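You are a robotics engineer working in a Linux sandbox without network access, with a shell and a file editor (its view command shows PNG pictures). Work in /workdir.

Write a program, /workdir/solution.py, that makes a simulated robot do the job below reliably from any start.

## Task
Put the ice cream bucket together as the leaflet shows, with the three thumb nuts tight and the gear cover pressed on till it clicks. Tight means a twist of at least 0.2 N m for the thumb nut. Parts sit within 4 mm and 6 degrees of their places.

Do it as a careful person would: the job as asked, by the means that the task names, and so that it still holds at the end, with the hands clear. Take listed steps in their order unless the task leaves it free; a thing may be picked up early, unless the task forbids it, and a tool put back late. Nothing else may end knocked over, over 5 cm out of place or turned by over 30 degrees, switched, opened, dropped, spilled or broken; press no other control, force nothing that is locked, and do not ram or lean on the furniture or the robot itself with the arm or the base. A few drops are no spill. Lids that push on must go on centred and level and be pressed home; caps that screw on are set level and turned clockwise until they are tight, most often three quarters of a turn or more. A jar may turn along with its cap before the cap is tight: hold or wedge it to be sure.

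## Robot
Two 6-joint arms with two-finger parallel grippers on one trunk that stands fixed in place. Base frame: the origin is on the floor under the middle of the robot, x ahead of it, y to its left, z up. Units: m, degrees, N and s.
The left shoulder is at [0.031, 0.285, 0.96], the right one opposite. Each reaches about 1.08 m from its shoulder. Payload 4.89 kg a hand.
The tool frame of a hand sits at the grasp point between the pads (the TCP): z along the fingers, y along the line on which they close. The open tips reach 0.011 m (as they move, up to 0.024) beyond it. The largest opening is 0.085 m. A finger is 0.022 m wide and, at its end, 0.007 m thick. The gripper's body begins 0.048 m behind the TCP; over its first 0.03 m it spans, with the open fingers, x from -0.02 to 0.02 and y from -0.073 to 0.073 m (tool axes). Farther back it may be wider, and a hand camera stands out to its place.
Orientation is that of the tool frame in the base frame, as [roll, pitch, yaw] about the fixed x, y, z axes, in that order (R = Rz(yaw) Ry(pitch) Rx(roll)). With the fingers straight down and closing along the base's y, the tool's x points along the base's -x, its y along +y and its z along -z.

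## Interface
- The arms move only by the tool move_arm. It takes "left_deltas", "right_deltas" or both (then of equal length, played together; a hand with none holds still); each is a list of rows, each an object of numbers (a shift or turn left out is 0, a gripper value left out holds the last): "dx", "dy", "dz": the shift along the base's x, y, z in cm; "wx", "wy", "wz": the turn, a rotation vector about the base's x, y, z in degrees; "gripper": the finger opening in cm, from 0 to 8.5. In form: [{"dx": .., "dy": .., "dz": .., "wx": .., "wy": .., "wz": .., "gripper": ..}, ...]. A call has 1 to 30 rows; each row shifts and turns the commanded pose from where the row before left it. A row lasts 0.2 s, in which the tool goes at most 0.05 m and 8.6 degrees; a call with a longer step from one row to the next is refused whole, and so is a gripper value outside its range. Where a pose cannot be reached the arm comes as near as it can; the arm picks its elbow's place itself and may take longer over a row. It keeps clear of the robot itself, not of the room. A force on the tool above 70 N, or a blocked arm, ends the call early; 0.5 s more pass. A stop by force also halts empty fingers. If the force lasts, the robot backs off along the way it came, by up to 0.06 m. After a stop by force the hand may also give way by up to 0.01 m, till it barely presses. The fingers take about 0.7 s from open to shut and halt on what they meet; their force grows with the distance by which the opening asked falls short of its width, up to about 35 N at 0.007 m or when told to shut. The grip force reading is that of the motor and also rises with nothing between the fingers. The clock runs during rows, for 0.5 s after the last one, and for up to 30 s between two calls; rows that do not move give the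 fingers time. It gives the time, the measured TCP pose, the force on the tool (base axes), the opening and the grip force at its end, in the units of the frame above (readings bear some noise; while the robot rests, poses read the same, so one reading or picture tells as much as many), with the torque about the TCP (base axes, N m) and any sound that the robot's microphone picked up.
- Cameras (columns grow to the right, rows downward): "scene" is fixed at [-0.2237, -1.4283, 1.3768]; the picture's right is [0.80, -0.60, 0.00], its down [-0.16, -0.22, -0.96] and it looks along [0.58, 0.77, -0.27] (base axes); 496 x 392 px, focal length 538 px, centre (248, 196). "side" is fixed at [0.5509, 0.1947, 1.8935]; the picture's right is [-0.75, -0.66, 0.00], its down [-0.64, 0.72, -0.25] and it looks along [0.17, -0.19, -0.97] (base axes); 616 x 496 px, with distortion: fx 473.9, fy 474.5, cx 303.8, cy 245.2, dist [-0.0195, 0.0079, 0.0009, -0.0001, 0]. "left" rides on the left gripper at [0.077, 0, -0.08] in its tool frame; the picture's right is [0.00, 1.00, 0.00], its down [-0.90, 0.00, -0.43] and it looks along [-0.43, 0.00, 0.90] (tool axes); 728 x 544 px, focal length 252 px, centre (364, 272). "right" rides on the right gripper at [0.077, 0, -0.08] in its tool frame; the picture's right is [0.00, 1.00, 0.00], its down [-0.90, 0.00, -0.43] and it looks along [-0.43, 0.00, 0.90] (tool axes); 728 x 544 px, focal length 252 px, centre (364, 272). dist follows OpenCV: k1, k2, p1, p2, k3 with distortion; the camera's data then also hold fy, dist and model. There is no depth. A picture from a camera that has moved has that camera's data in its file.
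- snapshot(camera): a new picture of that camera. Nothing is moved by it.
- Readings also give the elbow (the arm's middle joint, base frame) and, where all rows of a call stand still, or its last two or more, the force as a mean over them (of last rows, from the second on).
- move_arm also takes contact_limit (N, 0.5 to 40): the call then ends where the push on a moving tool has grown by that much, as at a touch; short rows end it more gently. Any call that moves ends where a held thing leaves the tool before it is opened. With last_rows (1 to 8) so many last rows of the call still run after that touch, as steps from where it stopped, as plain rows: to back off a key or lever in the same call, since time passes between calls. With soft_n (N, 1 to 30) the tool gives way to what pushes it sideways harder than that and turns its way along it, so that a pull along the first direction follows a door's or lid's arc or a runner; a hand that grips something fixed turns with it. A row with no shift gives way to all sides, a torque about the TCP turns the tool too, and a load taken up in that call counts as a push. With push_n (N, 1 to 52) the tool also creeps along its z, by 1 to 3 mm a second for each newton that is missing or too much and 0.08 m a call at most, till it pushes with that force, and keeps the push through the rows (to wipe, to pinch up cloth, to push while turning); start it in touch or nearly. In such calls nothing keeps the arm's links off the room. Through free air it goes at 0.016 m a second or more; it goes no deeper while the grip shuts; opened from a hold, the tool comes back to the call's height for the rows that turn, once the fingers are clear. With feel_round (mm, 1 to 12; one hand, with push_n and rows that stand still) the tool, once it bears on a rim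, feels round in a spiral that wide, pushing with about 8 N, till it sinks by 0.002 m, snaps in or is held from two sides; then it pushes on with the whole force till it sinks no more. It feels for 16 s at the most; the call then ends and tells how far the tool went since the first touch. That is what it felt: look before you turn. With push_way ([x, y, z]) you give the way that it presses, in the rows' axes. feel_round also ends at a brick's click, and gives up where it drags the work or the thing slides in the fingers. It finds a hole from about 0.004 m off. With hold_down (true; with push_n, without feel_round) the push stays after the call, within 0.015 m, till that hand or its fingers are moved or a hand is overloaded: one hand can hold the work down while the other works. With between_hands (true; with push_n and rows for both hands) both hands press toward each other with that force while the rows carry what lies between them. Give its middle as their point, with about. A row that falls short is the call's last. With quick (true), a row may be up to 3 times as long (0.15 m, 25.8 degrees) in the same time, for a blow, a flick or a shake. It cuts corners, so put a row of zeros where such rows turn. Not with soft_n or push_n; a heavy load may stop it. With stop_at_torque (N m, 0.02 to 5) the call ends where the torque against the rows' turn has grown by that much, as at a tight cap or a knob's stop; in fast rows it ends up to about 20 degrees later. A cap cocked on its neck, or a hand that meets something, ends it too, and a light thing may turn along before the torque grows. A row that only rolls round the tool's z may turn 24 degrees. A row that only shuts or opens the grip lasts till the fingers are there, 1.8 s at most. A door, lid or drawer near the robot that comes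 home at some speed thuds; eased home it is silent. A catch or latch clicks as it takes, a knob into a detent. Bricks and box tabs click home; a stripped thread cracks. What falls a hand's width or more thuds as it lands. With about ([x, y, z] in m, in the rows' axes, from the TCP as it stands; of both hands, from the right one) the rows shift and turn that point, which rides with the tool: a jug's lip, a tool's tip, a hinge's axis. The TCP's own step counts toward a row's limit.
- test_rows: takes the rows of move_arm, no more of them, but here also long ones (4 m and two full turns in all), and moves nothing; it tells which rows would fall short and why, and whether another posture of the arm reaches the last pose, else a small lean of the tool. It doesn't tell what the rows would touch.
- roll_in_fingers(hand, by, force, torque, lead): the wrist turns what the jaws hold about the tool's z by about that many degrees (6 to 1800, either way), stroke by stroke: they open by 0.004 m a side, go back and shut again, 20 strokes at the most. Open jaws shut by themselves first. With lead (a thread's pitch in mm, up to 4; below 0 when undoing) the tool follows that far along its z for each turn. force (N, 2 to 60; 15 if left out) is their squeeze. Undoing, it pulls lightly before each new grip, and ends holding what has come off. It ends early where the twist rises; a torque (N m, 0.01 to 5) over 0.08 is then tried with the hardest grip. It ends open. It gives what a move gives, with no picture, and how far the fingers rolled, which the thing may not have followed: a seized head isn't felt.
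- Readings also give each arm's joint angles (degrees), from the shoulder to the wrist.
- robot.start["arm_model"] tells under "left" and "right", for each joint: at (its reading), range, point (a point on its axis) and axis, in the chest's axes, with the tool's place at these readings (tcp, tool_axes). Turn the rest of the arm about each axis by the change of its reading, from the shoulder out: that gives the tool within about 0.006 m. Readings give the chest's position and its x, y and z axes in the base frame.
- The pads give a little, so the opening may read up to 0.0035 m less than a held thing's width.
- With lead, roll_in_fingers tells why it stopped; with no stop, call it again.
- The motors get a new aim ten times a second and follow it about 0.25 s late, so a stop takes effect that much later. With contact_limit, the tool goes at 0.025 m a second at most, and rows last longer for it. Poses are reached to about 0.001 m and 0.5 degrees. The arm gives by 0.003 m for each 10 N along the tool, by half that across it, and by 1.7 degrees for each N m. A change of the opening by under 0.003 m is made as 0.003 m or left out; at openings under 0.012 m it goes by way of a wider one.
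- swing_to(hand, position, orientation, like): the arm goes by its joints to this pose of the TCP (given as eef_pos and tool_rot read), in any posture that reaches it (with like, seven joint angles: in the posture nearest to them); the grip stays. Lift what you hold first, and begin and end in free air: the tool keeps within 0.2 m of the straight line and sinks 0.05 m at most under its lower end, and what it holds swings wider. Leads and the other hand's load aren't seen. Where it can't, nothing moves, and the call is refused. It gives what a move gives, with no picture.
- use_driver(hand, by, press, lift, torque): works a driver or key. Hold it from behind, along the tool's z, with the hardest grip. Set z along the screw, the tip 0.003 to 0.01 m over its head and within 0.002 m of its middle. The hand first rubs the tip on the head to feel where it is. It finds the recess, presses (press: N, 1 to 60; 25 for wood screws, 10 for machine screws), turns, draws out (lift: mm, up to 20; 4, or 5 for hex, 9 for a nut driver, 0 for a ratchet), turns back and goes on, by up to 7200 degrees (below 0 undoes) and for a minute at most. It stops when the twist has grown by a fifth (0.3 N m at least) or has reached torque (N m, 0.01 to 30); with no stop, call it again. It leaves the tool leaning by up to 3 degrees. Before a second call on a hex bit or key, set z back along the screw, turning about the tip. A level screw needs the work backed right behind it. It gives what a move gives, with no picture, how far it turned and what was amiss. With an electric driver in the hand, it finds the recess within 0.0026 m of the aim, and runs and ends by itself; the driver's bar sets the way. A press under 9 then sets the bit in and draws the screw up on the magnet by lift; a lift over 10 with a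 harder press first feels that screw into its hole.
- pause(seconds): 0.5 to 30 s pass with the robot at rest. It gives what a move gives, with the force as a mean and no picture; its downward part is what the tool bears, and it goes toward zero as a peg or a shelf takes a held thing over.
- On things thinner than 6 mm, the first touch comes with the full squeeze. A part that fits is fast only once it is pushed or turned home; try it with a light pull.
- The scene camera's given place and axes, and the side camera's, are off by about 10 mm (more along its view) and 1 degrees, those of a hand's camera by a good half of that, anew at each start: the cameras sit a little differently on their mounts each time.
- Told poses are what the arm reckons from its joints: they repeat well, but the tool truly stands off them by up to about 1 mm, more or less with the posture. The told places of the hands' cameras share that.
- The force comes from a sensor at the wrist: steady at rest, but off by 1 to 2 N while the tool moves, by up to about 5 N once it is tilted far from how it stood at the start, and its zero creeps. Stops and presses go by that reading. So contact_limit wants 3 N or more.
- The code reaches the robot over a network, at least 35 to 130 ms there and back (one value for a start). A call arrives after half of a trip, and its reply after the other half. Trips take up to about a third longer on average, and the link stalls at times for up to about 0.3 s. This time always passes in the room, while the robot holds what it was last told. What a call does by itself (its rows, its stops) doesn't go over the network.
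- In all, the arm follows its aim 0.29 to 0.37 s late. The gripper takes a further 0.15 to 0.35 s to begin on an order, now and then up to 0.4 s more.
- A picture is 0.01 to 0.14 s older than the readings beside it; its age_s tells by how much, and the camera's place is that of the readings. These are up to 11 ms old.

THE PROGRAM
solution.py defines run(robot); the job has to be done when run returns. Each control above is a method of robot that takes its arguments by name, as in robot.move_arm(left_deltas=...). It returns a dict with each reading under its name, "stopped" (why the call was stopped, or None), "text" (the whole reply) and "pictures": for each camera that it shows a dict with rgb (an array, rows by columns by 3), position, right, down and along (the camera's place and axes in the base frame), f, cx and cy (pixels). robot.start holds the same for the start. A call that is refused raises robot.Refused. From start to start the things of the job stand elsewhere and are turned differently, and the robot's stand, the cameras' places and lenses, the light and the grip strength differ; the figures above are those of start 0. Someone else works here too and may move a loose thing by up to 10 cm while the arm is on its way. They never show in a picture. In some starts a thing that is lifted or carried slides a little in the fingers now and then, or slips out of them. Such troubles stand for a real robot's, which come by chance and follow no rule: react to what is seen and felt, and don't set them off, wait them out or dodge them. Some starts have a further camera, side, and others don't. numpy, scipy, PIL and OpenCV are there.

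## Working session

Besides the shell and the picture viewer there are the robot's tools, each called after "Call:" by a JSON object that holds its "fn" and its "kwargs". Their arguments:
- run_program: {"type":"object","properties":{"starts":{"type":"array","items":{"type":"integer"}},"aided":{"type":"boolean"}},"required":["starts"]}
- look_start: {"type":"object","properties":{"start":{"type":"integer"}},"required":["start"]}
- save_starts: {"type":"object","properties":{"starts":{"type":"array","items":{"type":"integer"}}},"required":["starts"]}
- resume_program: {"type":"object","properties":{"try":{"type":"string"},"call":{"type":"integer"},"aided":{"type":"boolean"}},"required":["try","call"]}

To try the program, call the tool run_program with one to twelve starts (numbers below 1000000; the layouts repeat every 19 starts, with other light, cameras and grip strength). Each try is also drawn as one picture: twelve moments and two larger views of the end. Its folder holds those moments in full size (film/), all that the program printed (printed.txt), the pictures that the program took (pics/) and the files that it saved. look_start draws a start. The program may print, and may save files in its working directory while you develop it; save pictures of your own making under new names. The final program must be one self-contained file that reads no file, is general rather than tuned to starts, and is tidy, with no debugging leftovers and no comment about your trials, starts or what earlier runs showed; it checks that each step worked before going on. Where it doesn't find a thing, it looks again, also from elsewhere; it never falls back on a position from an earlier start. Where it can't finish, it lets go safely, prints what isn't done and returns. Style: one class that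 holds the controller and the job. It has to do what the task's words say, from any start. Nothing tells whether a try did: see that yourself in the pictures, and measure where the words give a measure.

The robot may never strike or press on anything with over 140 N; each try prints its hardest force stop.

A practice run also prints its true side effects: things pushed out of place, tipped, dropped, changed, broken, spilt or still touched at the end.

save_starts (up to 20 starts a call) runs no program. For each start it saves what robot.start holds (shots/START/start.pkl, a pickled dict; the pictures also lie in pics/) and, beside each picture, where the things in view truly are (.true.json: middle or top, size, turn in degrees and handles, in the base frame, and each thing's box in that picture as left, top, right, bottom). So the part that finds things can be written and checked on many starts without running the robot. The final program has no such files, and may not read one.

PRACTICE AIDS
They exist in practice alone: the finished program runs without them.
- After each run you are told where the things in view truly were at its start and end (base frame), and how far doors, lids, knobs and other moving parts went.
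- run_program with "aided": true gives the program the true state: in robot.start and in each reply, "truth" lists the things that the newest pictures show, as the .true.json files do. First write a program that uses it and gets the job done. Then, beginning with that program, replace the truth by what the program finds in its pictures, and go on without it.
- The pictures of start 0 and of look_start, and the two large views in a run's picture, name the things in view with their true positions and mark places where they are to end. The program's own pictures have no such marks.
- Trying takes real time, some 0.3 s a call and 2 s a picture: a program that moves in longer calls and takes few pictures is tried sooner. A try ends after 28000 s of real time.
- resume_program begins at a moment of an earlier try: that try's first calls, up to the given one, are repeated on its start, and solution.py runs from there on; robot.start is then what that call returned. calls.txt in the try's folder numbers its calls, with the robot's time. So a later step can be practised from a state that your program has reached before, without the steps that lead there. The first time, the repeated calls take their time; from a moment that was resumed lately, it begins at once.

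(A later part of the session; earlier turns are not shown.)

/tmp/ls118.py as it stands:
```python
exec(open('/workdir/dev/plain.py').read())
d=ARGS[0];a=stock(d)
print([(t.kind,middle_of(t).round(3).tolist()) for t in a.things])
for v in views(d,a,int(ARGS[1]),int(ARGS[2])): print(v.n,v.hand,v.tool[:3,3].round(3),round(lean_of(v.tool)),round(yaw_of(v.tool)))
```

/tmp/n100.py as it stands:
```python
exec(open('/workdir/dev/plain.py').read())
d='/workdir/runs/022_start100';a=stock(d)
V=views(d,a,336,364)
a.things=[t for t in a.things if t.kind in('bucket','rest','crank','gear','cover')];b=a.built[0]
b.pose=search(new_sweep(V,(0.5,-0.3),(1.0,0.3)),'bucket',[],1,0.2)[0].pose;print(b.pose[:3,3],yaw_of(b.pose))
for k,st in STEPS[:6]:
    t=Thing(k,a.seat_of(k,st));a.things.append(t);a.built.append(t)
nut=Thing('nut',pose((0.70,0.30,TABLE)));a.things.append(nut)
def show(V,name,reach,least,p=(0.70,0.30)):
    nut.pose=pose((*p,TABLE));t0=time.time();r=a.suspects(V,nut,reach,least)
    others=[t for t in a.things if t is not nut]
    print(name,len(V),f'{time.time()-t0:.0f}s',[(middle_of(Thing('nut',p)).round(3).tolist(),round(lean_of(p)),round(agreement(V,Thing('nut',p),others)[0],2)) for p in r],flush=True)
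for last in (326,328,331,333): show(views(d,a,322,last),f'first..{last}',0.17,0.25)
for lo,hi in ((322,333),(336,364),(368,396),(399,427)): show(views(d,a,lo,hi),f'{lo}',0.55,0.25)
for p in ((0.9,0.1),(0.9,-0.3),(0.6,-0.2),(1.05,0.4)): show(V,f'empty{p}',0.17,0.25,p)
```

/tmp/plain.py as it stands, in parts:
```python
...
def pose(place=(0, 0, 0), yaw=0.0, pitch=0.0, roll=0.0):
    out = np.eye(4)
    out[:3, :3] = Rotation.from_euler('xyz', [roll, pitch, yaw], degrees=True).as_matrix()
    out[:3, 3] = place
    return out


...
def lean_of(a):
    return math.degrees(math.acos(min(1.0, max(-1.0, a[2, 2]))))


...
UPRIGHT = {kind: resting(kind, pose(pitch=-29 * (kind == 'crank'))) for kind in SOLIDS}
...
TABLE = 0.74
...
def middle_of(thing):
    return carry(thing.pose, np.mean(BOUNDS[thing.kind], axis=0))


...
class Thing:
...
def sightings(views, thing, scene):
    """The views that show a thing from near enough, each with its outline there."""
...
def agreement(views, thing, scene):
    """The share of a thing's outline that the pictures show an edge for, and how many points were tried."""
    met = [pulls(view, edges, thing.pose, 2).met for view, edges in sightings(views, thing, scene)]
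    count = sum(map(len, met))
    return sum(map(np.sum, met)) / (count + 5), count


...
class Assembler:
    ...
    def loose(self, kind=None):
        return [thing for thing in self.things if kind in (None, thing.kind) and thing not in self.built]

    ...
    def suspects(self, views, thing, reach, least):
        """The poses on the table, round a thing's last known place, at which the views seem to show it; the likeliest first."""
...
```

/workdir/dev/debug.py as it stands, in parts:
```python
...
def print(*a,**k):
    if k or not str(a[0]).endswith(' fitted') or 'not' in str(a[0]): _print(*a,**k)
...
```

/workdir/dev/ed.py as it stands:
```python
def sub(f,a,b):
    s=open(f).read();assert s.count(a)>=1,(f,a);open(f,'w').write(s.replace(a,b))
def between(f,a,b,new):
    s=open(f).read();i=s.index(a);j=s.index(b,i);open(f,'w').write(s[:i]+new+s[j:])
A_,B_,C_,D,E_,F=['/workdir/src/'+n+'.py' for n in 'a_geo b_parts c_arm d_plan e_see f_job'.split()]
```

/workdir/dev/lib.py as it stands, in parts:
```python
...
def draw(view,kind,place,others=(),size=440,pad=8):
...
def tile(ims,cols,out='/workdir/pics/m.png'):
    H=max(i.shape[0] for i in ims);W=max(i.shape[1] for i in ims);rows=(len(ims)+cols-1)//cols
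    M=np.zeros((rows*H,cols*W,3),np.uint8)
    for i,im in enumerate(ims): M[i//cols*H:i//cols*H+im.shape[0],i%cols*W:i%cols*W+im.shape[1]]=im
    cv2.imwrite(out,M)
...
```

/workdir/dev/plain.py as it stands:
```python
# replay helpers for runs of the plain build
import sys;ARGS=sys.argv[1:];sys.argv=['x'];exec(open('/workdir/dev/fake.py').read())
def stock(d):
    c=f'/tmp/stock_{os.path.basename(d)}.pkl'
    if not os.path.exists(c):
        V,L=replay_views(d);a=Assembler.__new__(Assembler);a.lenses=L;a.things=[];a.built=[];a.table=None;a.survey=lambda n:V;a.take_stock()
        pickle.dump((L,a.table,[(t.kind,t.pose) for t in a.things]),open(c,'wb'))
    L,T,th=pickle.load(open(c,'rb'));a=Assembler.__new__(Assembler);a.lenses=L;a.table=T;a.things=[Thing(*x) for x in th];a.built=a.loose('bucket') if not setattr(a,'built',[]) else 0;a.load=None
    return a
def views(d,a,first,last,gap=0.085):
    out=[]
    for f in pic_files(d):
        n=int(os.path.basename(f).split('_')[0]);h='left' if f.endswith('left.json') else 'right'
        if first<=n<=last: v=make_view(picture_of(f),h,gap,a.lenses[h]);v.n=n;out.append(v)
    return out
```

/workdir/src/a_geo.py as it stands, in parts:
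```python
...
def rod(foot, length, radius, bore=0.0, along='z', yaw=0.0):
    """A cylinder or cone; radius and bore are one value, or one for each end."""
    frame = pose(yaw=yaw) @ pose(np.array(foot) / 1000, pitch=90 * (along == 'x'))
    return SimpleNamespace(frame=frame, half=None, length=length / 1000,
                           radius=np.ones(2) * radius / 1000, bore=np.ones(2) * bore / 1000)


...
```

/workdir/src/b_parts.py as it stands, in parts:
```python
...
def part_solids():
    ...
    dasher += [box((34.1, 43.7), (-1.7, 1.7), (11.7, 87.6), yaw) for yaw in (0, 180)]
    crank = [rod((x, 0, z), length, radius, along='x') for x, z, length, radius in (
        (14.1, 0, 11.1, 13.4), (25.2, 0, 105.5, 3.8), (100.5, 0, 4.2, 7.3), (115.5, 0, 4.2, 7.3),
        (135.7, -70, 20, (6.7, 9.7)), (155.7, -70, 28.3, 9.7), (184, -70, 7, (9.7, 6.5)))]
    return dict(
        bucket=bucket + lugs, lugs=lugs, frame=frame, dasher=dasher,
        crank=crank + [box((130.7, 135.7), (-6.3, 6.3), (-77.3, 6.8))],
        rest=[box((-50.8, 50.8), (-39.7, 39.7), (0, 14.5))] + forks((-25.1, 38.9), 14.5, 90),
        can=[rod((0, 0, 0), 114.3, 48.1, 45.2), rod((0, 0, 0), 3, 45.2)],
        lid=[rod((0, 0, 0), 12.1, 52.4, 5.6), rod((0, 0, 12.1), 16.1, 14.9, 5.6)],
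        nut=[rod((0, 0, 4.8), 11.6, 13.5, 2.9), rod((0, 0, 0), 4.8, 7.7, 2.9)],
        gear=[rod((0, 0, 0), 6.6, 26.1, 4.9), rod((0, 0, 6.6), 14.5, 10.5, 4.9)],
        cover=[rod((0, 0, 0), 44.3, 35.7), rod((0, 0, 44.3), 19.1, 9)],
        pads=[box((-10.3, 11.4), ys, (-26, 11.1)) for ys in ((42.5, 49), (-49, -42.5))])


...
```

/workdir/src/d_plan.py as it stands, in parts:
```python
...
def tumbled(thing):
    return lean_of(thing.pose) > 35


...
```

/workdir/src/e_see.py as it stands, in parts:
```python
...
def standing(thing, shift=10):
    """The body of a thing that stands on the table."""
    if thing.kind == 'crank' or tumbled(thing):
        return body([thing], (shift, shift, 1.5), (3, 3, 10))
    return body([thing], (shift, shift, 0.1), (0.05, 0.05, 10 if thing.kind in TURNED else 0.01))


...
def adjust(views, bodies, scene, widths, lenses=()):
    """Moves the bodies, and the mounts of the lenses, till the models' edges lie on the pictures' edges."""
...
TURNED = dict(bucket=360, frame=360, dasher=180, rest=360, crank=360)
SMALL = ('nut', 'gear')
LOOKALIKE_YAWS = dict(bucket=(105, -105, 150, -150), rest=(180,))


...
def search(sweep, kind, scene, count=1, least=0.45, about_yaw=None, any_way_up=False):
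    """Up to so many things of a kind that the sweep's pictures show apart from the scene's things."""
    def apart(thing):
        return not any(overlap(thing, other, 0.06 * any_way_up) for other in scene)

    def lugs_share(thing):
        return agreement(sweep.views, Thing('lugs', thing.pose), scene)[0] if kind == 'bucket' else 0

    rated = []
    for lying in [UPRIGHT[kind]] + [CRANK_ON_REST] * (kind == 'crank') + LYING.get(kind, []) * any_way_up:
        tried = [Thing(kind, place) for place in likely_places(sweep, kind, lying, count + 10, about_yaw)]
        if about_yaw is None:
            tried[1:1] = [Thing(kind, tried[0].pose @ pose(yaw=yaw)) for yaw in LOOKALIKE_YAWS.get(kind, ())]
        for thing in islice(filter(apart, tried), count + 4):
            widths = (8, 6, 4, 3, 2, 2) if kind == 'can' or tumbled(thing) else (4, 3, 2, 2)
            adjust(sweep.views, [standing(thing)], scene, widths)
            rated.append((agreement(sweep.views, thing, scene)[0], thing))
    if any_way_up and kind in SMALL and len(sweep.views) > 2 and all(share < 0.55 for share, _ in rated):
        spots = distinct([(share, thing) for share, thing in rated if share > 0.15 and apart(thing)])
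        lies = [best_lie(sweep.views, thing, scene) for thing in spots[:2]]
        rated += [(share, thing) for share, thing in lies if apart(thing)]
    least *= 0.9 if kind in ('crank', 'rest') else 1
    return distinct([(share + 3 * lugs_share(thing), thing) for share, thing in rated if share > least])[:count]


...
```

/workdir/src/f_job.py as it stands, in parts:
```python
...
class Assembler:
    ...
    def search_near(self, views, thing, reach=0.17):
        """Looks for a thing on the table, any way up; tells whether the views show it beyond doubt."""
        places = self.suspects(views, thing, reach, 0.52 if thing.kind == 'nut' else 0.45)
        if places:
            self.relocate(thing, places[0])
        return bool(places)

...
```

Call:
{"fn": "run_program", "kwargs": {"starts": [124,125,126,127,128,129,130,131,132,133,136,137]}}

```text
start 124: the program ran to its end; ended at 618 s after 282 calls; force stops 0; side effects: none; picture: runs/024_start124/film.png
truly, at the start (base frame, m): ice cream bucket middle [0.83, -0.013, 0.827], turned 0.0 degrees; cream can middle [0.944, -0.296, 0.797], turned -110.0 degrees; dasher middle [0.64, -0.23, 0.822], turned -91.0 degrees; can lid middle [0.786, -0.269, 0.754], turned 155.0 degrees; gear frame middle [0.834, 0.262, 0.763], turned -94.0 degrees; crown gear middle [0.631, 0.293, 0.751], turned -157.0 degrees; bucket crank middle [0.652, -0.083, 0.766], turned 75.0 degrees; gear cover middle [0.897, -0.485, 0.773], turned 48.0 degrees; thumb nut middle [0.673, 0.195, 0.748], turned 79.0 degrees; thumb nut middle [0.729, 0.43, 0.748], turned -152.0 degrees; thumb nut middle [0.625, -0.006, 0.748], turned 163.0 degrees; crank rest middle [0.653, -0.361, 0.792], turned -90.0 degrees
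truly, at the end (base frame, m): ice cream bucket middle [0.693, -0.015, 0.827], turned -2.0 degrees; cream can middle [1.05, -0.458, 0.788], turned -126.0 degrees; dasher middle [0.64, -0.23, 0.822], turned -91.0 degrees; can lid middle [0.786, -0.269, 0.754], turned 155.0 degrees; gear frame middle [0.834, 0.262, 0.763], turned -94.0 degrees; crown gear middle [0.631, 0.293, 0.751], turned -157.0 degrees; bucket crank middle [0.75, -0.45, 0.766], turned 46.0 degrees; gear cover middle [0.897, -0.485, 0.773], turned 48.0 degrees; thumb nut middle [0.673, 0.195, 0.748], turned 79.0 degrees; thumb nut middle [0.729, 0.43, 0.748], turned -152.0 degrees; thumb nut middle [0.7, 0.35, 0.748], turned -166.0 degrees; crank rest middle [0.653, -0.361, 0.792], turned -90.0 degrees
the can slipped out of the fingers; trying again
the can slipped out of the fingers; trying again
the can is lost. Not done: can, dasher, lid, frame, nut, nut, nut, gear, crank, cover

start 125: the program ran to its end; ended at 1356 s after 399 calls; force stops 0; side effects: none; picture: runs/024_start125/film.png
truly, at the start (base frame, m): ice cream bucket middle [0.801, -0.001, 0.827], turned 1.0 degrees; cream can middle [0.865, -0.256, 0.797], turned -81.0 degrees; dasher middle [0.65, -0.249, 0.822], turned 30.0 degrees; can lid middle [1.026, -0.262, 0.754], turned 46.0 degrees; gear frame middle [0.836, 0.294, 0.763], turned -85.0 degrees; crown gear middle [0.63, 0.398, 0.751], turned 101.0 degrees; bucket crank middle [0.635, -0.429, 0.802], turned -87.0 degrees; gear cover middle [0.756, -0.388, 0.773], turned -96.0 degrees; thumb nut middle [0.597, 0.247, 0.748], turned -74.0 degrees; thumb nut middle [0.637, 0.041, 0.748], turned 154.0 degrees; thumb nut middle [0.647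, 0.329, 0.748], turned -111.0 degrees; crank rest middle [0.633, -0.398, 0.792], turned -87.0 degrees
truly, at the end (base frame, m): ice cream bucket middle [0.702, -0.003, 0.827], turned 1.0 degrees; cream can middle [0.715, -0.002, 0.813], turned -66.0 degrees; dasher middle [0.715, -0.003, 0.843], turned 1.0 degrees; can lid middle [0.715, -0.002, 0.875], turned 63.0 degrees; gear frame middle [0.709, -0.003, 0.915], turned 1.0 degrees; crown gear middle [0.714, -0.003, 0.915], turned 72.0 degrees; bucket crank middle [0.818, -0.001, 0.896], turned 1.0 degrees; gear cover middle [0.714, -0.003, 0.937], turned 0.0 degrees; thumb nut middle [0.601, -0.004, 0.912], turned -121.0 degrees; thumb nut middle [0.742, 0.107, 0.912], turned 129.0 degrees; thumb nut middle [0.746, -0.111, 0.912], turned 173.0 degrees; crank rest middle [0.633, -0.398, 0.792], turned -87.0 degrees
can fitted
dasher fitted
lid fitted
frame fitted
nut fitted
nut fitted
nut fitted
gear fitted
crank fitted
cover fitted

start 126: the program ran to its end; ended at 1214 s after 368 calls; force stops 0; side effects: none; picture: runs/024_start126/film.png
truly, at the start (base frame, m): ice cream bucket middle [0.736, 0.058, 0.827], turned -177.0 degrees; cream can middle [0.974, -0.261, 0.797], turned -37.0 degrees; dasher middle [0.725, -0.146, 0.822], turned 111.0 degrees; can lid middle [1.001, -0.458, 0.754], turned -28.0 degrees; gear frame middle [0.846, 0.438, 0.763], turned 93.0 degrees; crown gear middle [0.635, 0.388, 0.751], turned -52.0 degrees; bucket crank middle [0.72, -0.345, 0.802], turned -100.0 degrees; gear cover middle [0.992, -0.066, 0.773], turned -28.0 degrees; thumb nut middle [0.777, 0.255, 0.748], turned -136.0 degrees; thumb nut middle [0.663, 0.264, 0.748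], turned -164.0 degrees; thumb nut middle [0.646, 0.47, 0.748], turned -158.0 degrees; crank rest middle [0.726, -0.314, 0.792], turned -100.0 degrees
truly, at the end (base frame, m): ice cream bucket middle [0.738, 0.051, 0.827], turned -180.0 degrees; cream can middle [0.726, 0.05, 0.813], turned -20.0 degrees; dasher middle [0.726, 0.051, 0.842], turned 180.0 degrees; can lid middle [0.726, 0.05, 0.875], turned 2.0 degrees; gear frame middle [0.731, 0.049, 0.915], turned -180.0 degrees; crown gear middle [0.726, 0.05, 0.915], turned -84.0 degrees; bucket crank middle [0.623, 0.05, 0.896], turned -180.0 degrees; gear cover middle [0.726, 0.049, 0.937], turned -180.0 degrees; thumb nut middle [0.697, -0.058, 0.912], turned 163.0 degrees; thumb nut middle [0.839, 0.051, 0.912], turned 151.0 degrees; thumb nut middle [0.697, 0.16, 0.912], turned 37.0 degrees
the can does not lie as it did; trying again
can fitted
dasher fitted
lid fitted
frame fitted
nut fitted
nut fitted
nut fitted
gear fitted
crank fitted
cover fitted

start 127: the program ran to its end; ended at 1253 s after 415 calls; force stops 0; side effects: none; picture: runs/024_start127/film.png
truly, at the start (base frame, m): ice cream bucket middle [0.725, 0.021, 0.827], turned -86.0 degrees; cream can middle [0.949, -0.032, 0.797], turned -71.0 degrees; dasher middle [0.69, -0.182, 0.822], turned 60.0 degrees; can lid middle [1.046, -0.258, 0.754], turned 66.0 degrees; gear frame middle [0.809, 0.3, 0.763], turned 84.0 degrees; crown gear middle [0.63, 0.381, 0.751], turned 83.0 degrees; bucket crank middle [0.638, -0.354, 0.802], turned -105.0 degrees; gear cover middle [0.835, -0.31, 0.773], turned 120.0 degrees; thumb nut middle [0.891, 0.117, 0.748], turned -65.0 degrees; thumb nut middle [0.6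, 0.308, 0.748], turned -6.0 degrees; thumb nut middle [0.615, 0.515, 0.748], turned -23.0 degrees; crank rest middle [0.646, -0.324, 0.792], turned -105.0 degrees
truly, at the end (base frame, m): ice cream bucket middle [0.682, 0.028, 0.827], turned -85.0 degrees; cream can middle [0.683, 0.015, 0.813], turned -65.0 degrees; dasher middle [0.682, 0.016, 0.842], turned 95.0 degrees; can lid middle [0.683, 0.015, 0.875], turned 85.0 degrees; gear frame middle [0.682, 0.021, 0.915], turned -86.0 degrees; crown gear middle [0.682, 0.016, 0.915], turned 48.0 degrees; bucket crank middle [0.69, -0.086, 0.896], turned -86.0 degrees; gear cover middle [0.683, 0.015, 0.937], turned -86.0 degrees; thumb nut middle [0.794, -0.005, 0.912], turned -107.0 degrees; thumb nut middle [0.674, 0.128, 0.912], turned -65.0 degrees; thumb nut middle [0.577, -0.022, 0.912], turned -113.0 degrees; crank rest middle [0.646, -0.324, 0.792], turned -105.0 degrees
can fitted
the dasher does not lie as it did; trying again
dasher fitted
lid fitted
the frame does not sit right; trying again
frame fitted
nut fitted
nut fitted
nut fitted
gear fitted
crank fitted
cover fitted

start 128: the program ran to its end; ended at 1255 s after 391 calls; force stops 0; side effects: none; picture: runs/024_start128/film.png
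truly, at the start (base frame, m): ice cream bucket middle [0.748, -0.033, 0.827], turned 1.0 degrees; cream can middle [0.975, -0.158, 0.797], turned -17.0 degrees; dasher middle [0.796, -0.234, 0.822], turned -20.0 degrees; can lid middle [0.97, -0.367, 0.754], turned -145.0 degrees; gear frame middle [0.835, 0.291, 0.763], turned -98.0 degrees; crown gear middle [0.642, 0.418, 0.751], turned 103.0 degrees; bucket crank middle [0.634, -0.409, 0.802], turned -117.0 degrees; gear cover middle [0.781, -0.391, 0.773], turned 1.0 degrees; thumb nut middle [0.609, 0.282, 0.748], turned -61.0 degrees; thumb nut middle [0.961, 0.03, 0.748], turned 115.0 degrees; thumb nut middle [0.63, 0.194, 0.748], turned 80.0 degrees; crank rest middle [0.649, -0.381, 0.792], turned -117.0 degrees
truly, at the end (base frame, m): ice cream bucket middle [0.747, -0.033, 0.827], turned 1.0 degrees; cream can middle [0.759, -0.033, 0.813], turned 0.0 degrees; dasher middle [0.759, -0.033, 0.842], turned 1.0 degrees; can lid middle [0.759, -0.033, 0.875], turned -129.0 degrees; gear frame middle [0.753, -0.032, 0.915], turned 1.0 degrees; crown gear middle [0.759, -0.032, 0.915], turned 74.0 degrees; bucket crank middle [0.861, -0.031, 0.896], turned 1.0 degrees; gear cover middle [0.759, -0.032, 0.937], turned 2.0 degrees; thumb nut middle [0.79, -0.142, 0.912], turned -108.0 degrees; thumb nut middle [0.787, 0.077, 0.912], turned 86.0 degrees; thumb nut middle [0.646, -0.035, 0.912], turned 36.0 degrees; crank rest middle [0.649, -0.381, 0.792], turned -117.0 degrees
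can fitted
dasher fitted
lid fitted
frame fitted
nut fitted
nut fitted
the nut does not lie as it did; trying again
nut fitted
gear fitted
crank fitted
cover fitted

start 129: the program ran to its end; ended at 1618 s after 603 calls; force stops 0; side effects: none; picture: runs/024_start129/film.png
truly, at the start (base frame, m): ice cream bucket middle [0.879, 0.01, 0.827], turned 93.0 degrees; cream can middle [0.953, -0.188, 0.797], turned -109.0 degrees; dasher middle [0.814, -0.253, 0.822], turned -154.0 degrees; can lid middle [0.975, -0.342, 0.754], turned 13.0 degrees; gear frame middle [0.888, 0.35, 0.763], turned -86.0 degrees; crown gear middle [0.686, 0.093, 0.751], turned -76.0 degrees; bucket crank middle [0.696, -0.236, 0.802], turned -84.0 degrees; gear cover middle [0.833, -0.385, 0.773], turned -32.0 degrees; thumb nut middle [0.706, -0.098, 0.748], turned 108.0 degrees; thumb nut middle [0.905, 0.527, 0.748], turned 110.0 degrees; thumb nut middle [0.708, 0.17, 0.748], turned -136.0 degrees
truly, at the end (base frame, m): ice cream bucket middle [0.741, 0.027, 0.827], turned 93.0 degrees; cream can middle [0.74, 0.039, 0.813], turned -91.0 degrees; dasher middle [0.741, 0.039, 0.842], turned -87.0 degrees; can lid middle [0.741, 0.039, 0.875], turned 50.0 degrees; gear frame middle [0.741, 0.033, 0.915], turned 92.0 degrees; crown gear middle [0.742, 0.038, 0.915], turned -88.0 degrees; bucket crank middle [0.737, 0.139, 0.896], turned 92.0 degrees; gear cover middle [0.741, 0.038, 0.937], turned 92.0 degrees; thumb nut middle [0.746, -0.074, 0.912], turned 80.0 degrees; thumb nut middle [0.848, 0.073, 0.912], turned 38.0 degrees; thumb nut middle [0.63, 0.063, 0.912], turned 135.0 degrees
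the nut slipped out of the fingers; trying again
the nut slipped out of the fingers; trying again
can fitted
dasher fitted
the lid slipped out of the fingers; trying again
lid fitted
the frame does not sit right; trying again
frame fitted
nut fitted
nut fitted
the nut slipped out of the fingers; trying again
nut fitted
gear fitted
the crank does not sit right; trying again
crank fitted
cover fitted

start 130: the program ran to its end; ended at 1377 s after 481 calls; force stops 0; side effects: none; picture: runs/024_start130/film.png
truly, at the start (base frame, m): ice cream bucket middle [0.841, -0.069, 0.827], turned -87.0 degrees; cream can middle [0.999, -0.276, 0.797], turned -46.0 degrees; dasher middle [0.784, -0.28, 0.822], turned -154.0 degrees; can lid middle [0.828, -0.558, 0.754], turned -76.0 degrees; gear frame middle [0.878, 0.213, 0.763], turned -91.0 degrees; crown gear middle [0.725, 0.429, 0.751], turned -150.0 degrees; bucket crank middle [0.657, -0.239, 0.766], turned 99.0 degrees; gear cover middle [0.825, -0.427, 0.773], turned -91.0 degrees; thumb nut middle [0.651, 0.077, 0.748], turned -148.0 degrees; thumb nut middle [0.706, 0.126, 0.748], turned -170.0 degrees; thumb nut middle [0.693, 0.247, 0.748], turned -87.0 degrees; crank rest middle [0.703, -0.411, 0.792], turned -90.0 degrees
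truly, at the end (base frame, m): ice cream bucket middle [0.722, -0.022, 0.827], turned -92.0 degrees; cream can middle [0.721, -0.034, 0.813], turned -33.0 degrees; dasher middle [0.723, -0.034, 0.843], turned -92.0 degrees; can lid middle [0.722, -0.034, 0.875], turned -49.0 degrees; gear frame middle [0.723, -0.03, 0.915], turned -92.0 degrees; crown gear middle [0.723, -0.035, 0.915], turned 178.0 degrees; bucket crank middle [0.718, -0.137, 0.896], turned -93.0 degrees; gear cover middle [0.723, -0.035, 0.937], turned -92.0 degrees; thumb nut middle [0.612, -0.059, 0.912], turned 163.0 degrees; thumb nut middle [0.83, -0.067, 0.912], turned 158.0 degrees; thumb nut middle [0.726, 0.079, 0.912], turned -132.0 degrees; crank rest middle [0.703, -0.411, 0.792], turned -90.0 degrees
can fitted
the dasher does not lie as it did; trying again
dasher fitted
lid fitted
the frame slipped out of the fingers; trying again
the frame slipped out of the fingers; trying again
the frame does not sit right; trying again
frame fitted
nut fitted
nut fitted
nut fitted
gear fitted
crank fitted
cover fitted

start 131: the program ran to its end; ended at 1110 s after 346 calls; force stops 0; side effects: none; picture: runs/024_start131/film.png
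truly, at the start (base frame, m): ice cream bucket middle [0.784, -0.03, 0.827], turned -8.0 degrees; cream can middle [1.006, -0.236, 0.797], turned 35.0 degrees; dasher middle [0.814, -0.301, 0.822], turned -102.0 degrees; can lid middle [0.963, -0.41, 0.754], turned -24.0 degrees; gear frame middle [0.842, 0.283, 0.763], turned 103.0 degrees; crown gear middle [0.643, 0.22, 0.751], turned -41.0 degrees; bucket crank middle [0.656, -0.399, 0.802], turned -72.0 degrees; gear cover middle [0.779, -0.418, 0.773], turned 62.0 degrees; thumb nut middle [0.701, -0.269, 0.748], turned -145.0 degrees; thumb nut middle [0.613, 0.014, 0.748], turned -138.0 degrees; thumb nut middle [0.608, 0.293, 0.748], turned -44.0 degrees; crank rest middle [0.646, -0.37, 0.792], turned -72.0 degrees
truly, at the end (base frame, m): ice cream bucket middle [0.705, -0.012, 0.827], turned -9.0 degrees; cream can middle [0.716, -0.014, 0.813], turned 55.0 degrees; dasher middle [0.715, -0.014, 0.842], turned -9.0 degrees; can lid middle [0.716, -0.015, 0.875], turned 12.0 degrees; gear frame middle [0.711, -0.013, 0.915], turned -10.0 degrees; crown gear middle [0.716, -0.014, 0.915], turned -67.0 degrees; bucket crank middle [0.817, -0.032, 0.896], turned -10.0 degrees; gear cover middle [0.716, -0.014, 0.937], turned -10.0 degrees; thumb nut middle [0.728, -0.126, 0.912], turned -93.0 degrees; thumb nut middle [0.605, 0.005, 0.912], turned -158.0 degrees; thumb nut middle [0.763, 0.089, 0.912], turned -87.0 degrees; crank rest middle [0.646, -0.37, 0.792], turned -72.0 degrees
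can fitted
dasher fitted
lid fitted
frame fitted
nut fitted
nut fitted
nut fitted
gear fitted
crank fitted
cover fitted

start 132: the program ran to its end; ended at 1232 s after 407 calls; force stops 0; side effects: none; picture: runs/024_start132/film.png
truly, at the start (base frame, m): ice cream bucket middle [0.836, -0.089, 0.827], turned -100.0 degrees; cream can middle [1.017, -0.325, 0.797], turned 22.0 degrees; dasher middle [0.876, -0.33, 0.822], turned -154.0 degrees; can lid middle [0.964, -0.5, 0.754], turned -53.0 degrees; gear frame middle [0.846, 0.286, 0.763], turned -2.0 degrees; crown gear middle [0.662, 0.414, 0.751], turned 144.0 degrees; bucket crank middle [0.645, -0.484, 0.802], turned -113.0 degrees; gear cover middle [0.802, -0.489, 0.773], turned 119.0 degrees; thumb nut middle [0.646, 0.284, 0.748], turned 113.0 degrees; thumb nut middle [0.779, 0.108, 0.748], turned -36.0 degrees; thumb nut middle [0.71, 0.114, 0.748], turned 84.0 degrees; crank rest middle [0.658, -0.455, 0.792], turned -113.0 degrees
truly, at the end (base frame, m): ice cream bucket middle [0.74, -0.051, 0.827], turned -96.0 degrees; cream can middle [0.738, -0.063, 0.813], turned 42.0 degrees; dasher middle [0.739, -0.063, 0.842], turned -96.0 degrees; can lid middle [0.738, -0.063, 0.875], turned -15.0 degrees; gear frame middle [0.74, -0.058, 0.915], turned -96.0 degrees; crown gear middle [0.739, -0.063, 0.915], turned 108.0 degrees; bucket crank middle [0.729, -0.165, 0.896], turned -95.0 degrees; gear cover middle [0.74, -0.063, 0.937], turned -97.0 degrees; thumb nut middle [0.627, -0.08, 0.912], turned 59.0 degrees; thumb nut middle [0.844, -0.104, 0.912], turned -29.0 degrees; thumb nut middle [0.751, 0.049, 0.912], turned 46.0 degrees; crank rest middle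 [0.659, -0.455, 0.792], turned -114.0 degrees
can fitted
dasher fitted
lid fitted
the frame does not lie as it did; trying again
the frame does not sit right; trying again
frame fitted
nut fitted
nut fitted
nut fitted
gear fitted
the crank does not sit right; trying again
crank fitted
cover fitted

start 133: the program ran to its end; ended at 1306 s after 411 calls; force stops 0; side effects: none; picture: runs/024_start133/film.png
truly, at the start (base frame, m): ice cream bucket middle [0.802, -0.027, 0.827], turned -86.0 degrees; cream can middle [0.972, -0.258, 0.797], turned 86.0 degrees; dasher middle [0.814, -0.256, 0.822], turned -167.0 degrees; can lid middle [1.03, -0.455, 0.754], turned -57.0 degrees; gear frame middle [0.855, 0.244, 0.763], turned -92.0 degrees; crown gear middle [0.649, 0.295, 0.751], turned -29.0 degrees; bucket crank middle [0.663, -0.405, 0.802], turned -100.0 degrees; gear cover middle [0.787, -0.459, 0.773], turned -41.0 degrees; thumb nut middle [0.633, 0.027, 0.748], turned 9.0 degrees; thumb nut middle [0.634, 0.111, 0.748], turned 32.0 degrees; thumb nut middle [0.641, 0.426, 0.748], turned 74.0 degrees; crank rest middle [0.668, -0.374, 0.792], turned -100.0 degrees
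truly, at the end (base frame, m): ice cream bucket middle [0.682, -0.123, 0.827], turned -85.0 degrees; cream can middle [0.683, -0.135, 0.813], turned 120.0 degrees; dasher middle [0.682, -0.135, 0.842], turned -85.0 degrees; can lid middle [0.683, -0.136, 0.875], turned -38.0 degrees; gear frame middle [0.683, -0.129, 0.915], turned -85.0 degrees; crown gear middle [0.683, -0.135, 0.915], turned -69.0 degrees; bucket crank middle [0.691, -0.237, 0.896], turned -85.0 degrees; gear cover middle [0.683, -0.134, 0.937], turned -85.0 degrees; thumb nut middle [0.794, -0.155, 0.912], turned 63.0 degrees; thumb nut middle [0.673, -0.022, 0.912], turned -9.0 degrees; thumb nut middle [0.576, -0.173, 0.912], turned 1.0 degrees; crank rest middle [0.668, -0.374, 0.792], turned -100.0 degrees
can fitted
dasher fitted
lid fitted
frame fitted
nut fitted
nut fitted
nut fitted
gear fitted
crank fitted
cover fitted

start 136: the program ran to its end; ended at 1257 s after 425 calls; force stops 0; side effects: none; picture: runs/024_start136/film.png
truly, at the start (base frame, m): ice cream bucket middle [0.77, -0.097, 0.827], turned -28.0 degrees; cream can middle [1.056, -0.253, 0.797], turned 118.0 degrees; dasher middle [1.026, -0.104, 0.822], turned -92.0 degrees; can lid middle [0.923, -0.47, 0.754], turned 105.0 degrees; gear frame middle [0.915, 0.258, 0.763], turned -93.0 degrees; crown gear middle [0.718, 0.353, 0.751], turned -148.0 degrees; bucket crank middle [0.792, -0.38, 0.766], turned -88.0 degrees; gear cover middle [0.75, -0.577, 0.773], turned -42.0 degrees; thumb nut middle [0.752, 0.136, 0.748], turned 81.0 degrees; thumb nut middle [0.706, 0.189, 0.748], turned 17.0 degrees; thumb nut middle [0.657, 0.19, 0.748], turned -172.0 degrees; crank rest middle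 [0.703, -0.411, 0.792], turned -90.0 degrees
truly, at the end (base frame, m): ice cream bucket middle [0.731, -0.019, 0.827], turned -27.0 degrees; cream can middle [0.741, -0.024, 0.813], turned 138.0 degrees; dasher middle [0.741, -0.024, 0.842], turned -27.0 degrees; can lid middle [0.741, -0.023, 0.875], turned 137.0 degrees; gear frame middle [0.738, -0.022, 0.915], turned -27.0 degrees; crown gear middle [0.742, -0.023, 0.915], turned -175.0 degrees; bucket crank middle [0.834, -0.07, 0.896], turned -27.0 degrees; gear cover middle [0.742, -0.024, 0.937], turned -27.0 degrees; thumb nut middle [0.817, 0.059, 0.912], turned 26.0 degrees; thumb nut middle [0.717, -0.135, 0.912], turned 15.0 degrees; thumb nut middle [0.641, 0.027, 0.912], turned 136.0 degrees; crank rest middle [0.703, -0.411, 0.792], turned -90.0 degrees
can fitted
dasher fitted
lid fitted
frame fitted
the nut does not get tight; trying again
nut fitted
nut fitted
the nut does not lie as it did; trying again
nut fitted
gear fitted
crank fitted
cover fitted

start 137: the program ran to its end; ended at 1274 s after 406 calls; force stops 0; side effects: none; picture: runs/024_start137/film.png
truly, at the start (base frame, m): ice cream bucket middle [0.861, 0.031, 0.827], turned 176.0 degrees; cream can middle [1.127, -0.313, 0.797], turned -169.0 degrees; dasher middle [0.913, -0.191, 0.822], turned 0.0 degrees; can lid middle [0.843, -0.476, 0.754], turned -16.0 degrees; gear frame middle [0.823, 0.311, 0.763], turned -84.0 degrees; crown gear middle [0.679, 0.518, 0.751], turned -121.0 degrees; bucket crank middle [0.705, -0.279, 0.802], turned -111.0 degrees; gear cover middle [0.926, -0.294, 0.773], turned -167.0 degrees; thumb nut middle [0.698, 0.035, 0.748], turned -179.0 degrees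; thumb nut middle [0.678, 0.095, 0.748], turned -45.0 degrees; thumb nut middle [0.659, -0.06, 0.748], turned -179.0 degrees; crank rest middle [0.716, -0.25, 0.792], turned -111.0 degrees
truly, at the end (base frame, m): ice cream bucket middle [0.746, -0.052, 0.827], turned 174.0 degrees; cream can middle [0.733, -0.05, 0.813], turned -167.0 degrees; dasher middle [0.733, -0.05, 0.842], turned -6.0 degrees; can lid middle [0.734, -0.05, 0.875], turned 22.0 degrees; gear frame middle [0.739, -0.051, 0.915], turned 174.0 degrees; crown gear middle [0.734, -0.05, 0.915], turned -172.0 degrees; bucket crank middle [0.632, -0.039, 0.896], turned 174.0 degrees; gear cover middle [0.734, -0.051, 0.937], turned 174.0 degrees; thumb nut middle [0.716, 0.061, 0.912], turned 128.0 degrees; thumb nut middle [0.846, -0.062, 0.912], turned -101.0 degrees; thumb nut middle [0.693, -0.156, 0.912], turned 159.0 degrees
can fitted
dasher fitted
lid fitted
frame fitted
nut fitted
nut fitted
nut fitted
gear fitted
crank fitted
cover fitted
```

View /workdir/runs/024_start124/film.png

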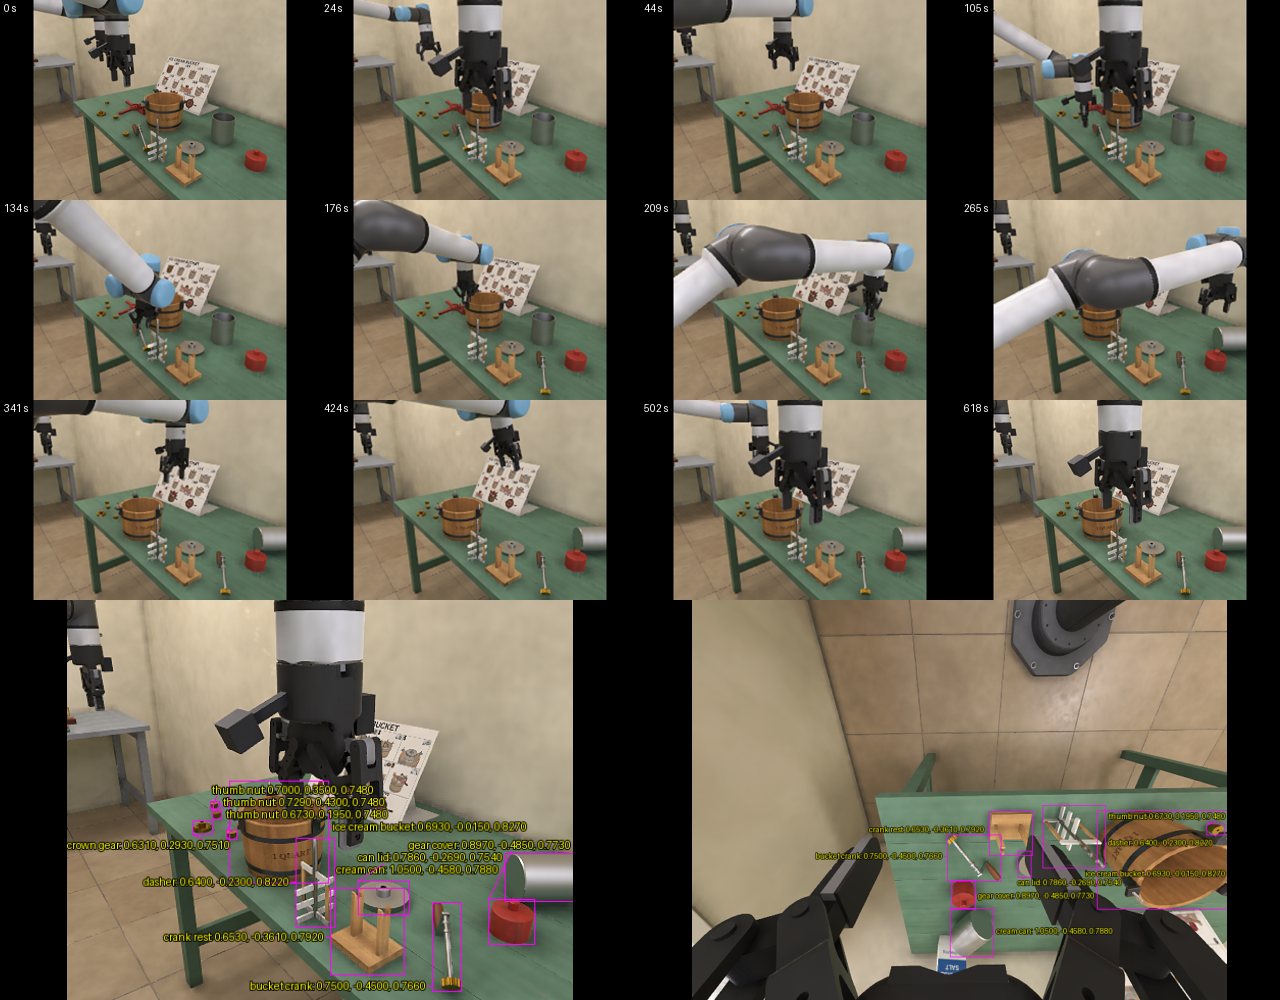

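```bash
cd /workdir; python /tmp/ls118.py runs/024_start124 85 215 | tr -s ' ' | paste - - 
```

```text
[('bucket', [0.83, -0.013, 0.827]), ('frame', [0.833, 0.263, 0.763]), ('rest', [0.654, -0.362, 0.792]), ('can', [0.945, -0.297, 0.797]), ('lid', [0.786, -0.269, 0.754]), ('cover', [0.898, -0.486, 0.772]), ('dasher', [0.64, -0.231, 0.822]), ('gear', [0.63, 0.294, 0.751]), ('nut', [0.728, 0.431, 0.748]), ('nut', [0.672, 0.196, 0.748]), ('nut', [0.625, -0.007, 0.748]), ('crank', [0.652, -0.083, 0.765])]	85 right [0.75 0.01 0.96] 180 -105
87 right [0.75 0.01 0.94] 180 -104	89 right [0.75 0.01 0.89] 180 -105
97 right [0.61 0.01 0.93] 179 -104	99 right [ 0.69 -0.05 0.95] 180 -105
101 right [ 0.66 -0.02 0.95] 180 -176	104 right [ 0.92 -0.34 0.96] 180 150
106 right [ 0.92 -0.34 0.9 ] 180 150	108 right [ 0.92 -0.34 0.85] 180 150
114 right [ 0.92 -0.34 0.95] 180 150	116 right [ 0.92 -0.28 0.95] 180 150
118 right [ 0.92 -0.32 0.95] 180 -138	121 right [ 0.91 -0.33 0.96] 180 135
123 right [ 0.91 -0.33 0.9 ] 180 135	125 right [ 0.91 -0.33 0.85] 180 135
128 right [ 0.91 -0.33 0.9 ] 180 135	133 right [ 0.86 -0.27 1.1 ] 180 142
135 right [ 0.87 -0.21 0.95] 180 142	137 right [ 0.86 -0.25 0.95] 180 -146
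140 right [ 0.9 -0.27 0.95] 180 -74	143 right [ 0.91 -0.2 0.95] 180 70
146 right [ 0.95 -0.42 0.93] 180 70	148 right [ 0.95 -0.44 0.92] 180 142
150 right [ 0.95 -0.47 0.92] 180 -146	152 right [ 0.95 -0.48 0.93] 180 -74
156 right [ 0.95 -0.46 0.93] 180 -2	159 left [0.6 0.35 1.12] 180 -180
162 left [0.84 0.42 1.08] 170 -180	164 left [0.84 0.12 1.08] 165 165
166 left [0.72 0.02 1.05] 180 160	168 left [0.76 0.18 1.03] 180 -100
170 left [0.76 0.4 1.03] 170 90	173 left [0.8 0.25 1.05] 180 30
176 right [ 0.6 -0.35 1.12] 180 -180	178 right [ 0.84 -0.42 1.08] 170 180
180 right [ 0.84 -0.12 1.08] 165 -165	182 right [ 0.72 -0.02 1.05] 180 -160
185 right [ 0.76 -0.18 1.03] 180 100	187 right [ 0.76 -0.4 1.03] 170 -90
189 right [ 0.8 -0.25 1.05] 180 -30	191 right [ 0.95 -0.48 0.92] 180 -102
194 right [ 0.95 -0.46 0.93] 180 -174	196 right [ 0.95 -0.43 0.93] 180 114
198 right [ 0.95 -0.43 0.93] 180 42	202 right [ 0.95 -0.47 0.93] 180 -30
205 left [0.56 0.45 1.12] 180 -155	207 left [0.8 0.52 1.08] 170 -155
209 left [0.8 0.22 1.08] 165 -170	211 left [0.68 0.12 1.05] 180 -175
214 left [0.72 0.28 1.03] 180 -75	
```

```bash
cd /workdir; cat > /tmp/c124.py <<'E'
exec(open('/workdir/dev/plain.py').read())
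d='/workdir/runs/024_start124';a=stock(d);b=a.built[0];b.pose=pose((0.681,-0.015,TABLE),-2)
can=a.loose('can')[0];a.loose('crank')[0].pose=pose((0.75,-0.45,TABLE),46)@UPRIGHT['crank'];a.loose('nut')[2].pose=pose((0.7,0.35,TABLE))
others=[t for t in a.things if t is not can];ims=[]
for lo,hi,p,reach in ((133,143,(0.87,-0.25),0.17),(133,143,(0.87,-0.25),0.55),(146,150,(1.05,-0.46),0.02),(146,156,(1.05,-0.46),0.02),(176,189,(0.87,-0.25),0.55),(191,202,(1.05,-0.46),0.02)):
    V=views(d,a,lo,hi);can.pose=pose((*p,TABLE));R=a.suspects(V,can,reach,0.2)
    print(lo,hi,[(middle_of(Thing('can',p)).round(3).tolist(),round(lean_of(p)),round(np.degrees(np.arctan2(p[1,2],p[0,2]))),round(float(agreement(V,Thing('can',p),others)[0]),2)) for p in R])
    if R and lo in(146,176,191) and hi!=150:
        S=sightings(V,Thing('can',R[0]),others);row=[draw(v,'can',R[0],others,260,15) for v,_ in S[:5]];ims+=row+[np.zeros((260,260,3),np.uint8)]*(5-len(row))
tile(ims,5)
E
python /tmp/c124.py
```

```text
133 143 []
133 143 [([1.051, -0.458, 0.788], 89, -37, 0.39), ([0.677, -0.285, 0.788], 89, -89, 0.23)]
146 150 [([1.051, -0.458, 0.787], 90, -35, 0.4)]
146 156 [([1.052, -0.459, 0.787], 90, -35, 0.37)]
176 189 [([1.05, -0.458, 0.789], 90, -36, 0.45), ([1.07, 0.001, 0.787], 89, 96, 0.22)]
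191 202 [([1.053, -0.458, 0.787], 89, -34, 0.27)]
```

View /workdir/pics/m.png

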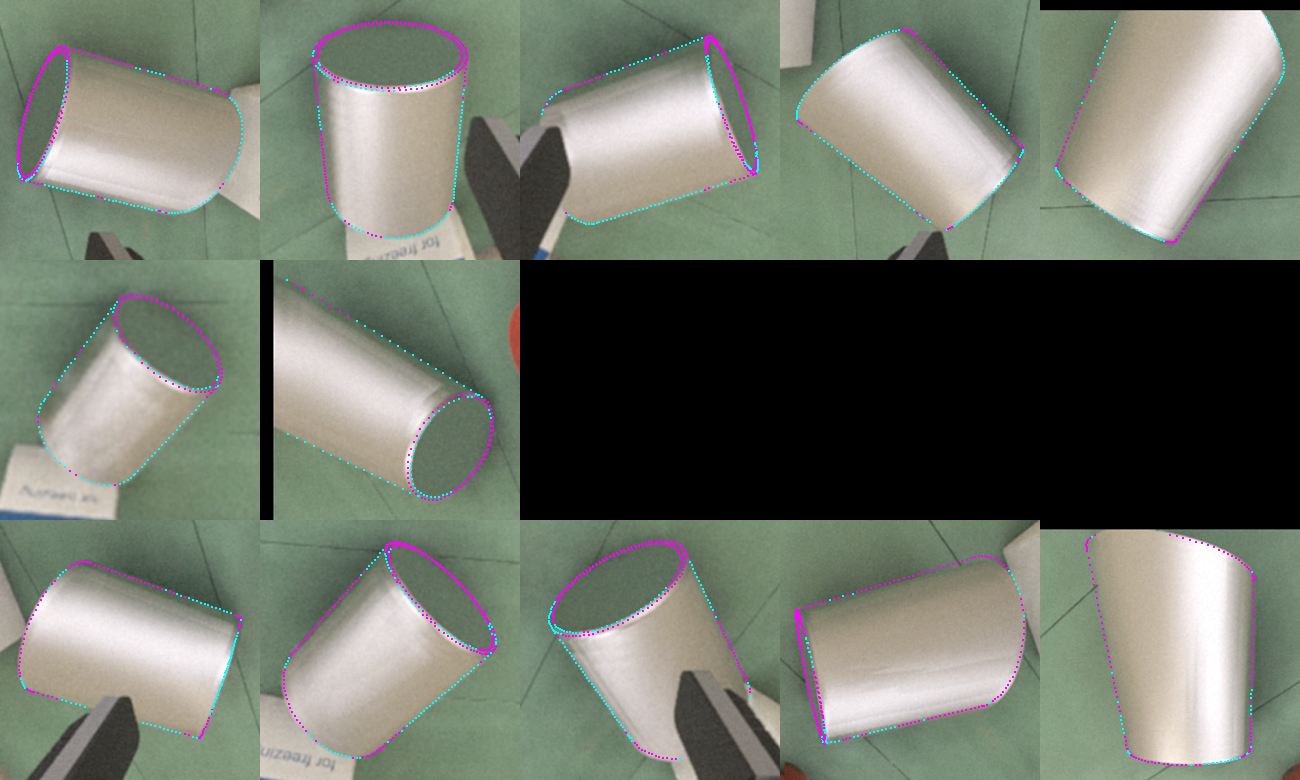

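```bash
cd /workdir; python - <<'E'
exec(open('dev/ed.py').read())
sub(B_,"can=[rod((0, 0, 0), 114.3, 48.1, 45.2), rod((0, 0, 0), 3, 45.2)],","can=[rod((0, 0, 0.4), 113.9, 48.1, 45.2), rod((0, 0, 0), 3, 47.6)],")
sub(F,"self.suspects(views, thing, reach, 0.52 if thing.kind == 'nut' else 0.45)","self.suspects(views, thing, reach, CONVINCING.get(thing.kind, 0.45))")
sub(E_,"SMALL = ('nut', 'gear')\n","SMALL = ('nut', 'gear')\nCONVINCING = dict(nut=0.52, can=0.34)   # much looks like a nut, while the bright can shows few of its edges\n")
E
python /tmp/c124.py; J=2 python dev/t6.py runs/022_start10[0-3] | grep -v marks | grep -v after | cut -c1-110
```

```text
133 143 []
133 143 [([1.051, -0.458, 0.788], 88, -36, 0.45), ([0.677, -0.284, 0.788], 90, -89, 0.22)]
146 150 [([1.052, -0.457, 0.787], 89, -34, 0.29)]
146 156 [([1.053, -0.458, 0.786], 89, -34, 0.36)]
176 189 [([1.052, -0.452, 0.788], 90, -30, 0.26), ([1.067, 0.001, 0.788], 89, 97, 0.24)]
191 202 [([1.053, -0.458, 0.787], 88, -34, 0.36)]
     12 buc 0.66/1.0/0 fra 0.76/1.7/-0 res 0.76/-1.0/0 can 0.75/2.2/0 lid 0.88/1.9/0 cov 0.88/1.9/0 das 0.74/0
     12 buc 0.80/1.4/-0 fra 0.71/0.6/-0 res 0.75/0.9/-0 can 0.81/0.1/0 lid 0.91/0.8/0 cov 0.87/0.1/0 das 0.78/
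     12 buc 0.67/1.5/0 fra 0.82/2.9/0 res 0.77/1.0/0 can 0.80/1.1/0 lid 0.91/0.3/0 cov 0.83/1.4/0 das 0.77/0.5
     12 buc 0.71/1.3/-0 fra 0.69/2.0/-0 res 0.80/0.8/0 can 0.81/0.2/0 lid 0.88/0.3/0 cov 0.87/0.3/0 das 0.81/0
```

```bash
cd /workdir; python - <<'E'
exec(open('dev/ed.py').read())
sub(E_,"""            widths = (8, 6, 4, 3, 2, 2) if kind == 'can' or tumbled(thing) else (4, 3, 2, 2)
            adjust(sweep.views, [standing(thing)], scene, widths)
""","""            for widths in [(10, 8, 6, 5)] * (kind == 'can' or tumbled(thing)) + [(4, 3, 2, 2)]:
                adjust(sweep.views, [standing(thing)], scene, widths)
""")
E
python /tmp/c124.py; python /tmp/n100.py | sed 's/np.float64//g'
```

```text
133 143 []
133 143 [([1.052, -0.459, 0.788], 88, -36, 0.49), ([0.678, -0.284, 0.788], 89, -89, 0.26)]
146 150 [([1.052, -0.458, 0.787], 88, -35, 0.45)]
146 156 [([1.053, -0.459, 0.786], 88, -35, 0.47)]
176 189 [([1.076, 0.003, 0.784], 88, 98, 0.38), ([1.052, -0.452, 0.784], 92, -30, 0.29)]
191 202 [([1.053, -0.459, 0.786], 87, -35, 0.43)]
[ 0.74 -0.04  0.74] -145.977711338973
first..326 3 5s [([0.726, 0.385, 0.753], 92, (0.55)), ([0.718, 0.371, 0.752], 94, (0.28))]
first..328 4 6s [([0.725, 0.385, 0.754], 91, (0.45))]
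first..331 5 7s [([0.726, 0.385, 0.753], 92, (0.44))]
first..333 6 9s [([0.725, 0.385, 0.754], 92, (0.47)), ([0.717, 0.205, 0.75], 85, (0.39))]
322 6 9s [([0.725, 0.385, 0.754], 92, (0.47)), ([0.717, 0.205, 0.75], 85, (0.39))]
336 14 5s [([0.725, 0.384, 0.752], 91, (0.59))]
368 14 1s [([0.725, 0.384, 0.754], 90, (0.57)), ([1.117, 0.29, 0.754], 86, (0.29)), ([1.11, 0.232, 0.748], 175, (0.26))]
399 14 4s [([0.725, 0.385, 0.752], 92, (0.49))]
empty(0.9, 0.1) 14 1s []
empty(0.9, -0.3) 14 6s []
empty(0.6, -0.2) 14 7s []
empty(1.05, 0.4) 14 1s [([1.112, 0.224, 0.754], 88, (0.31))]
```

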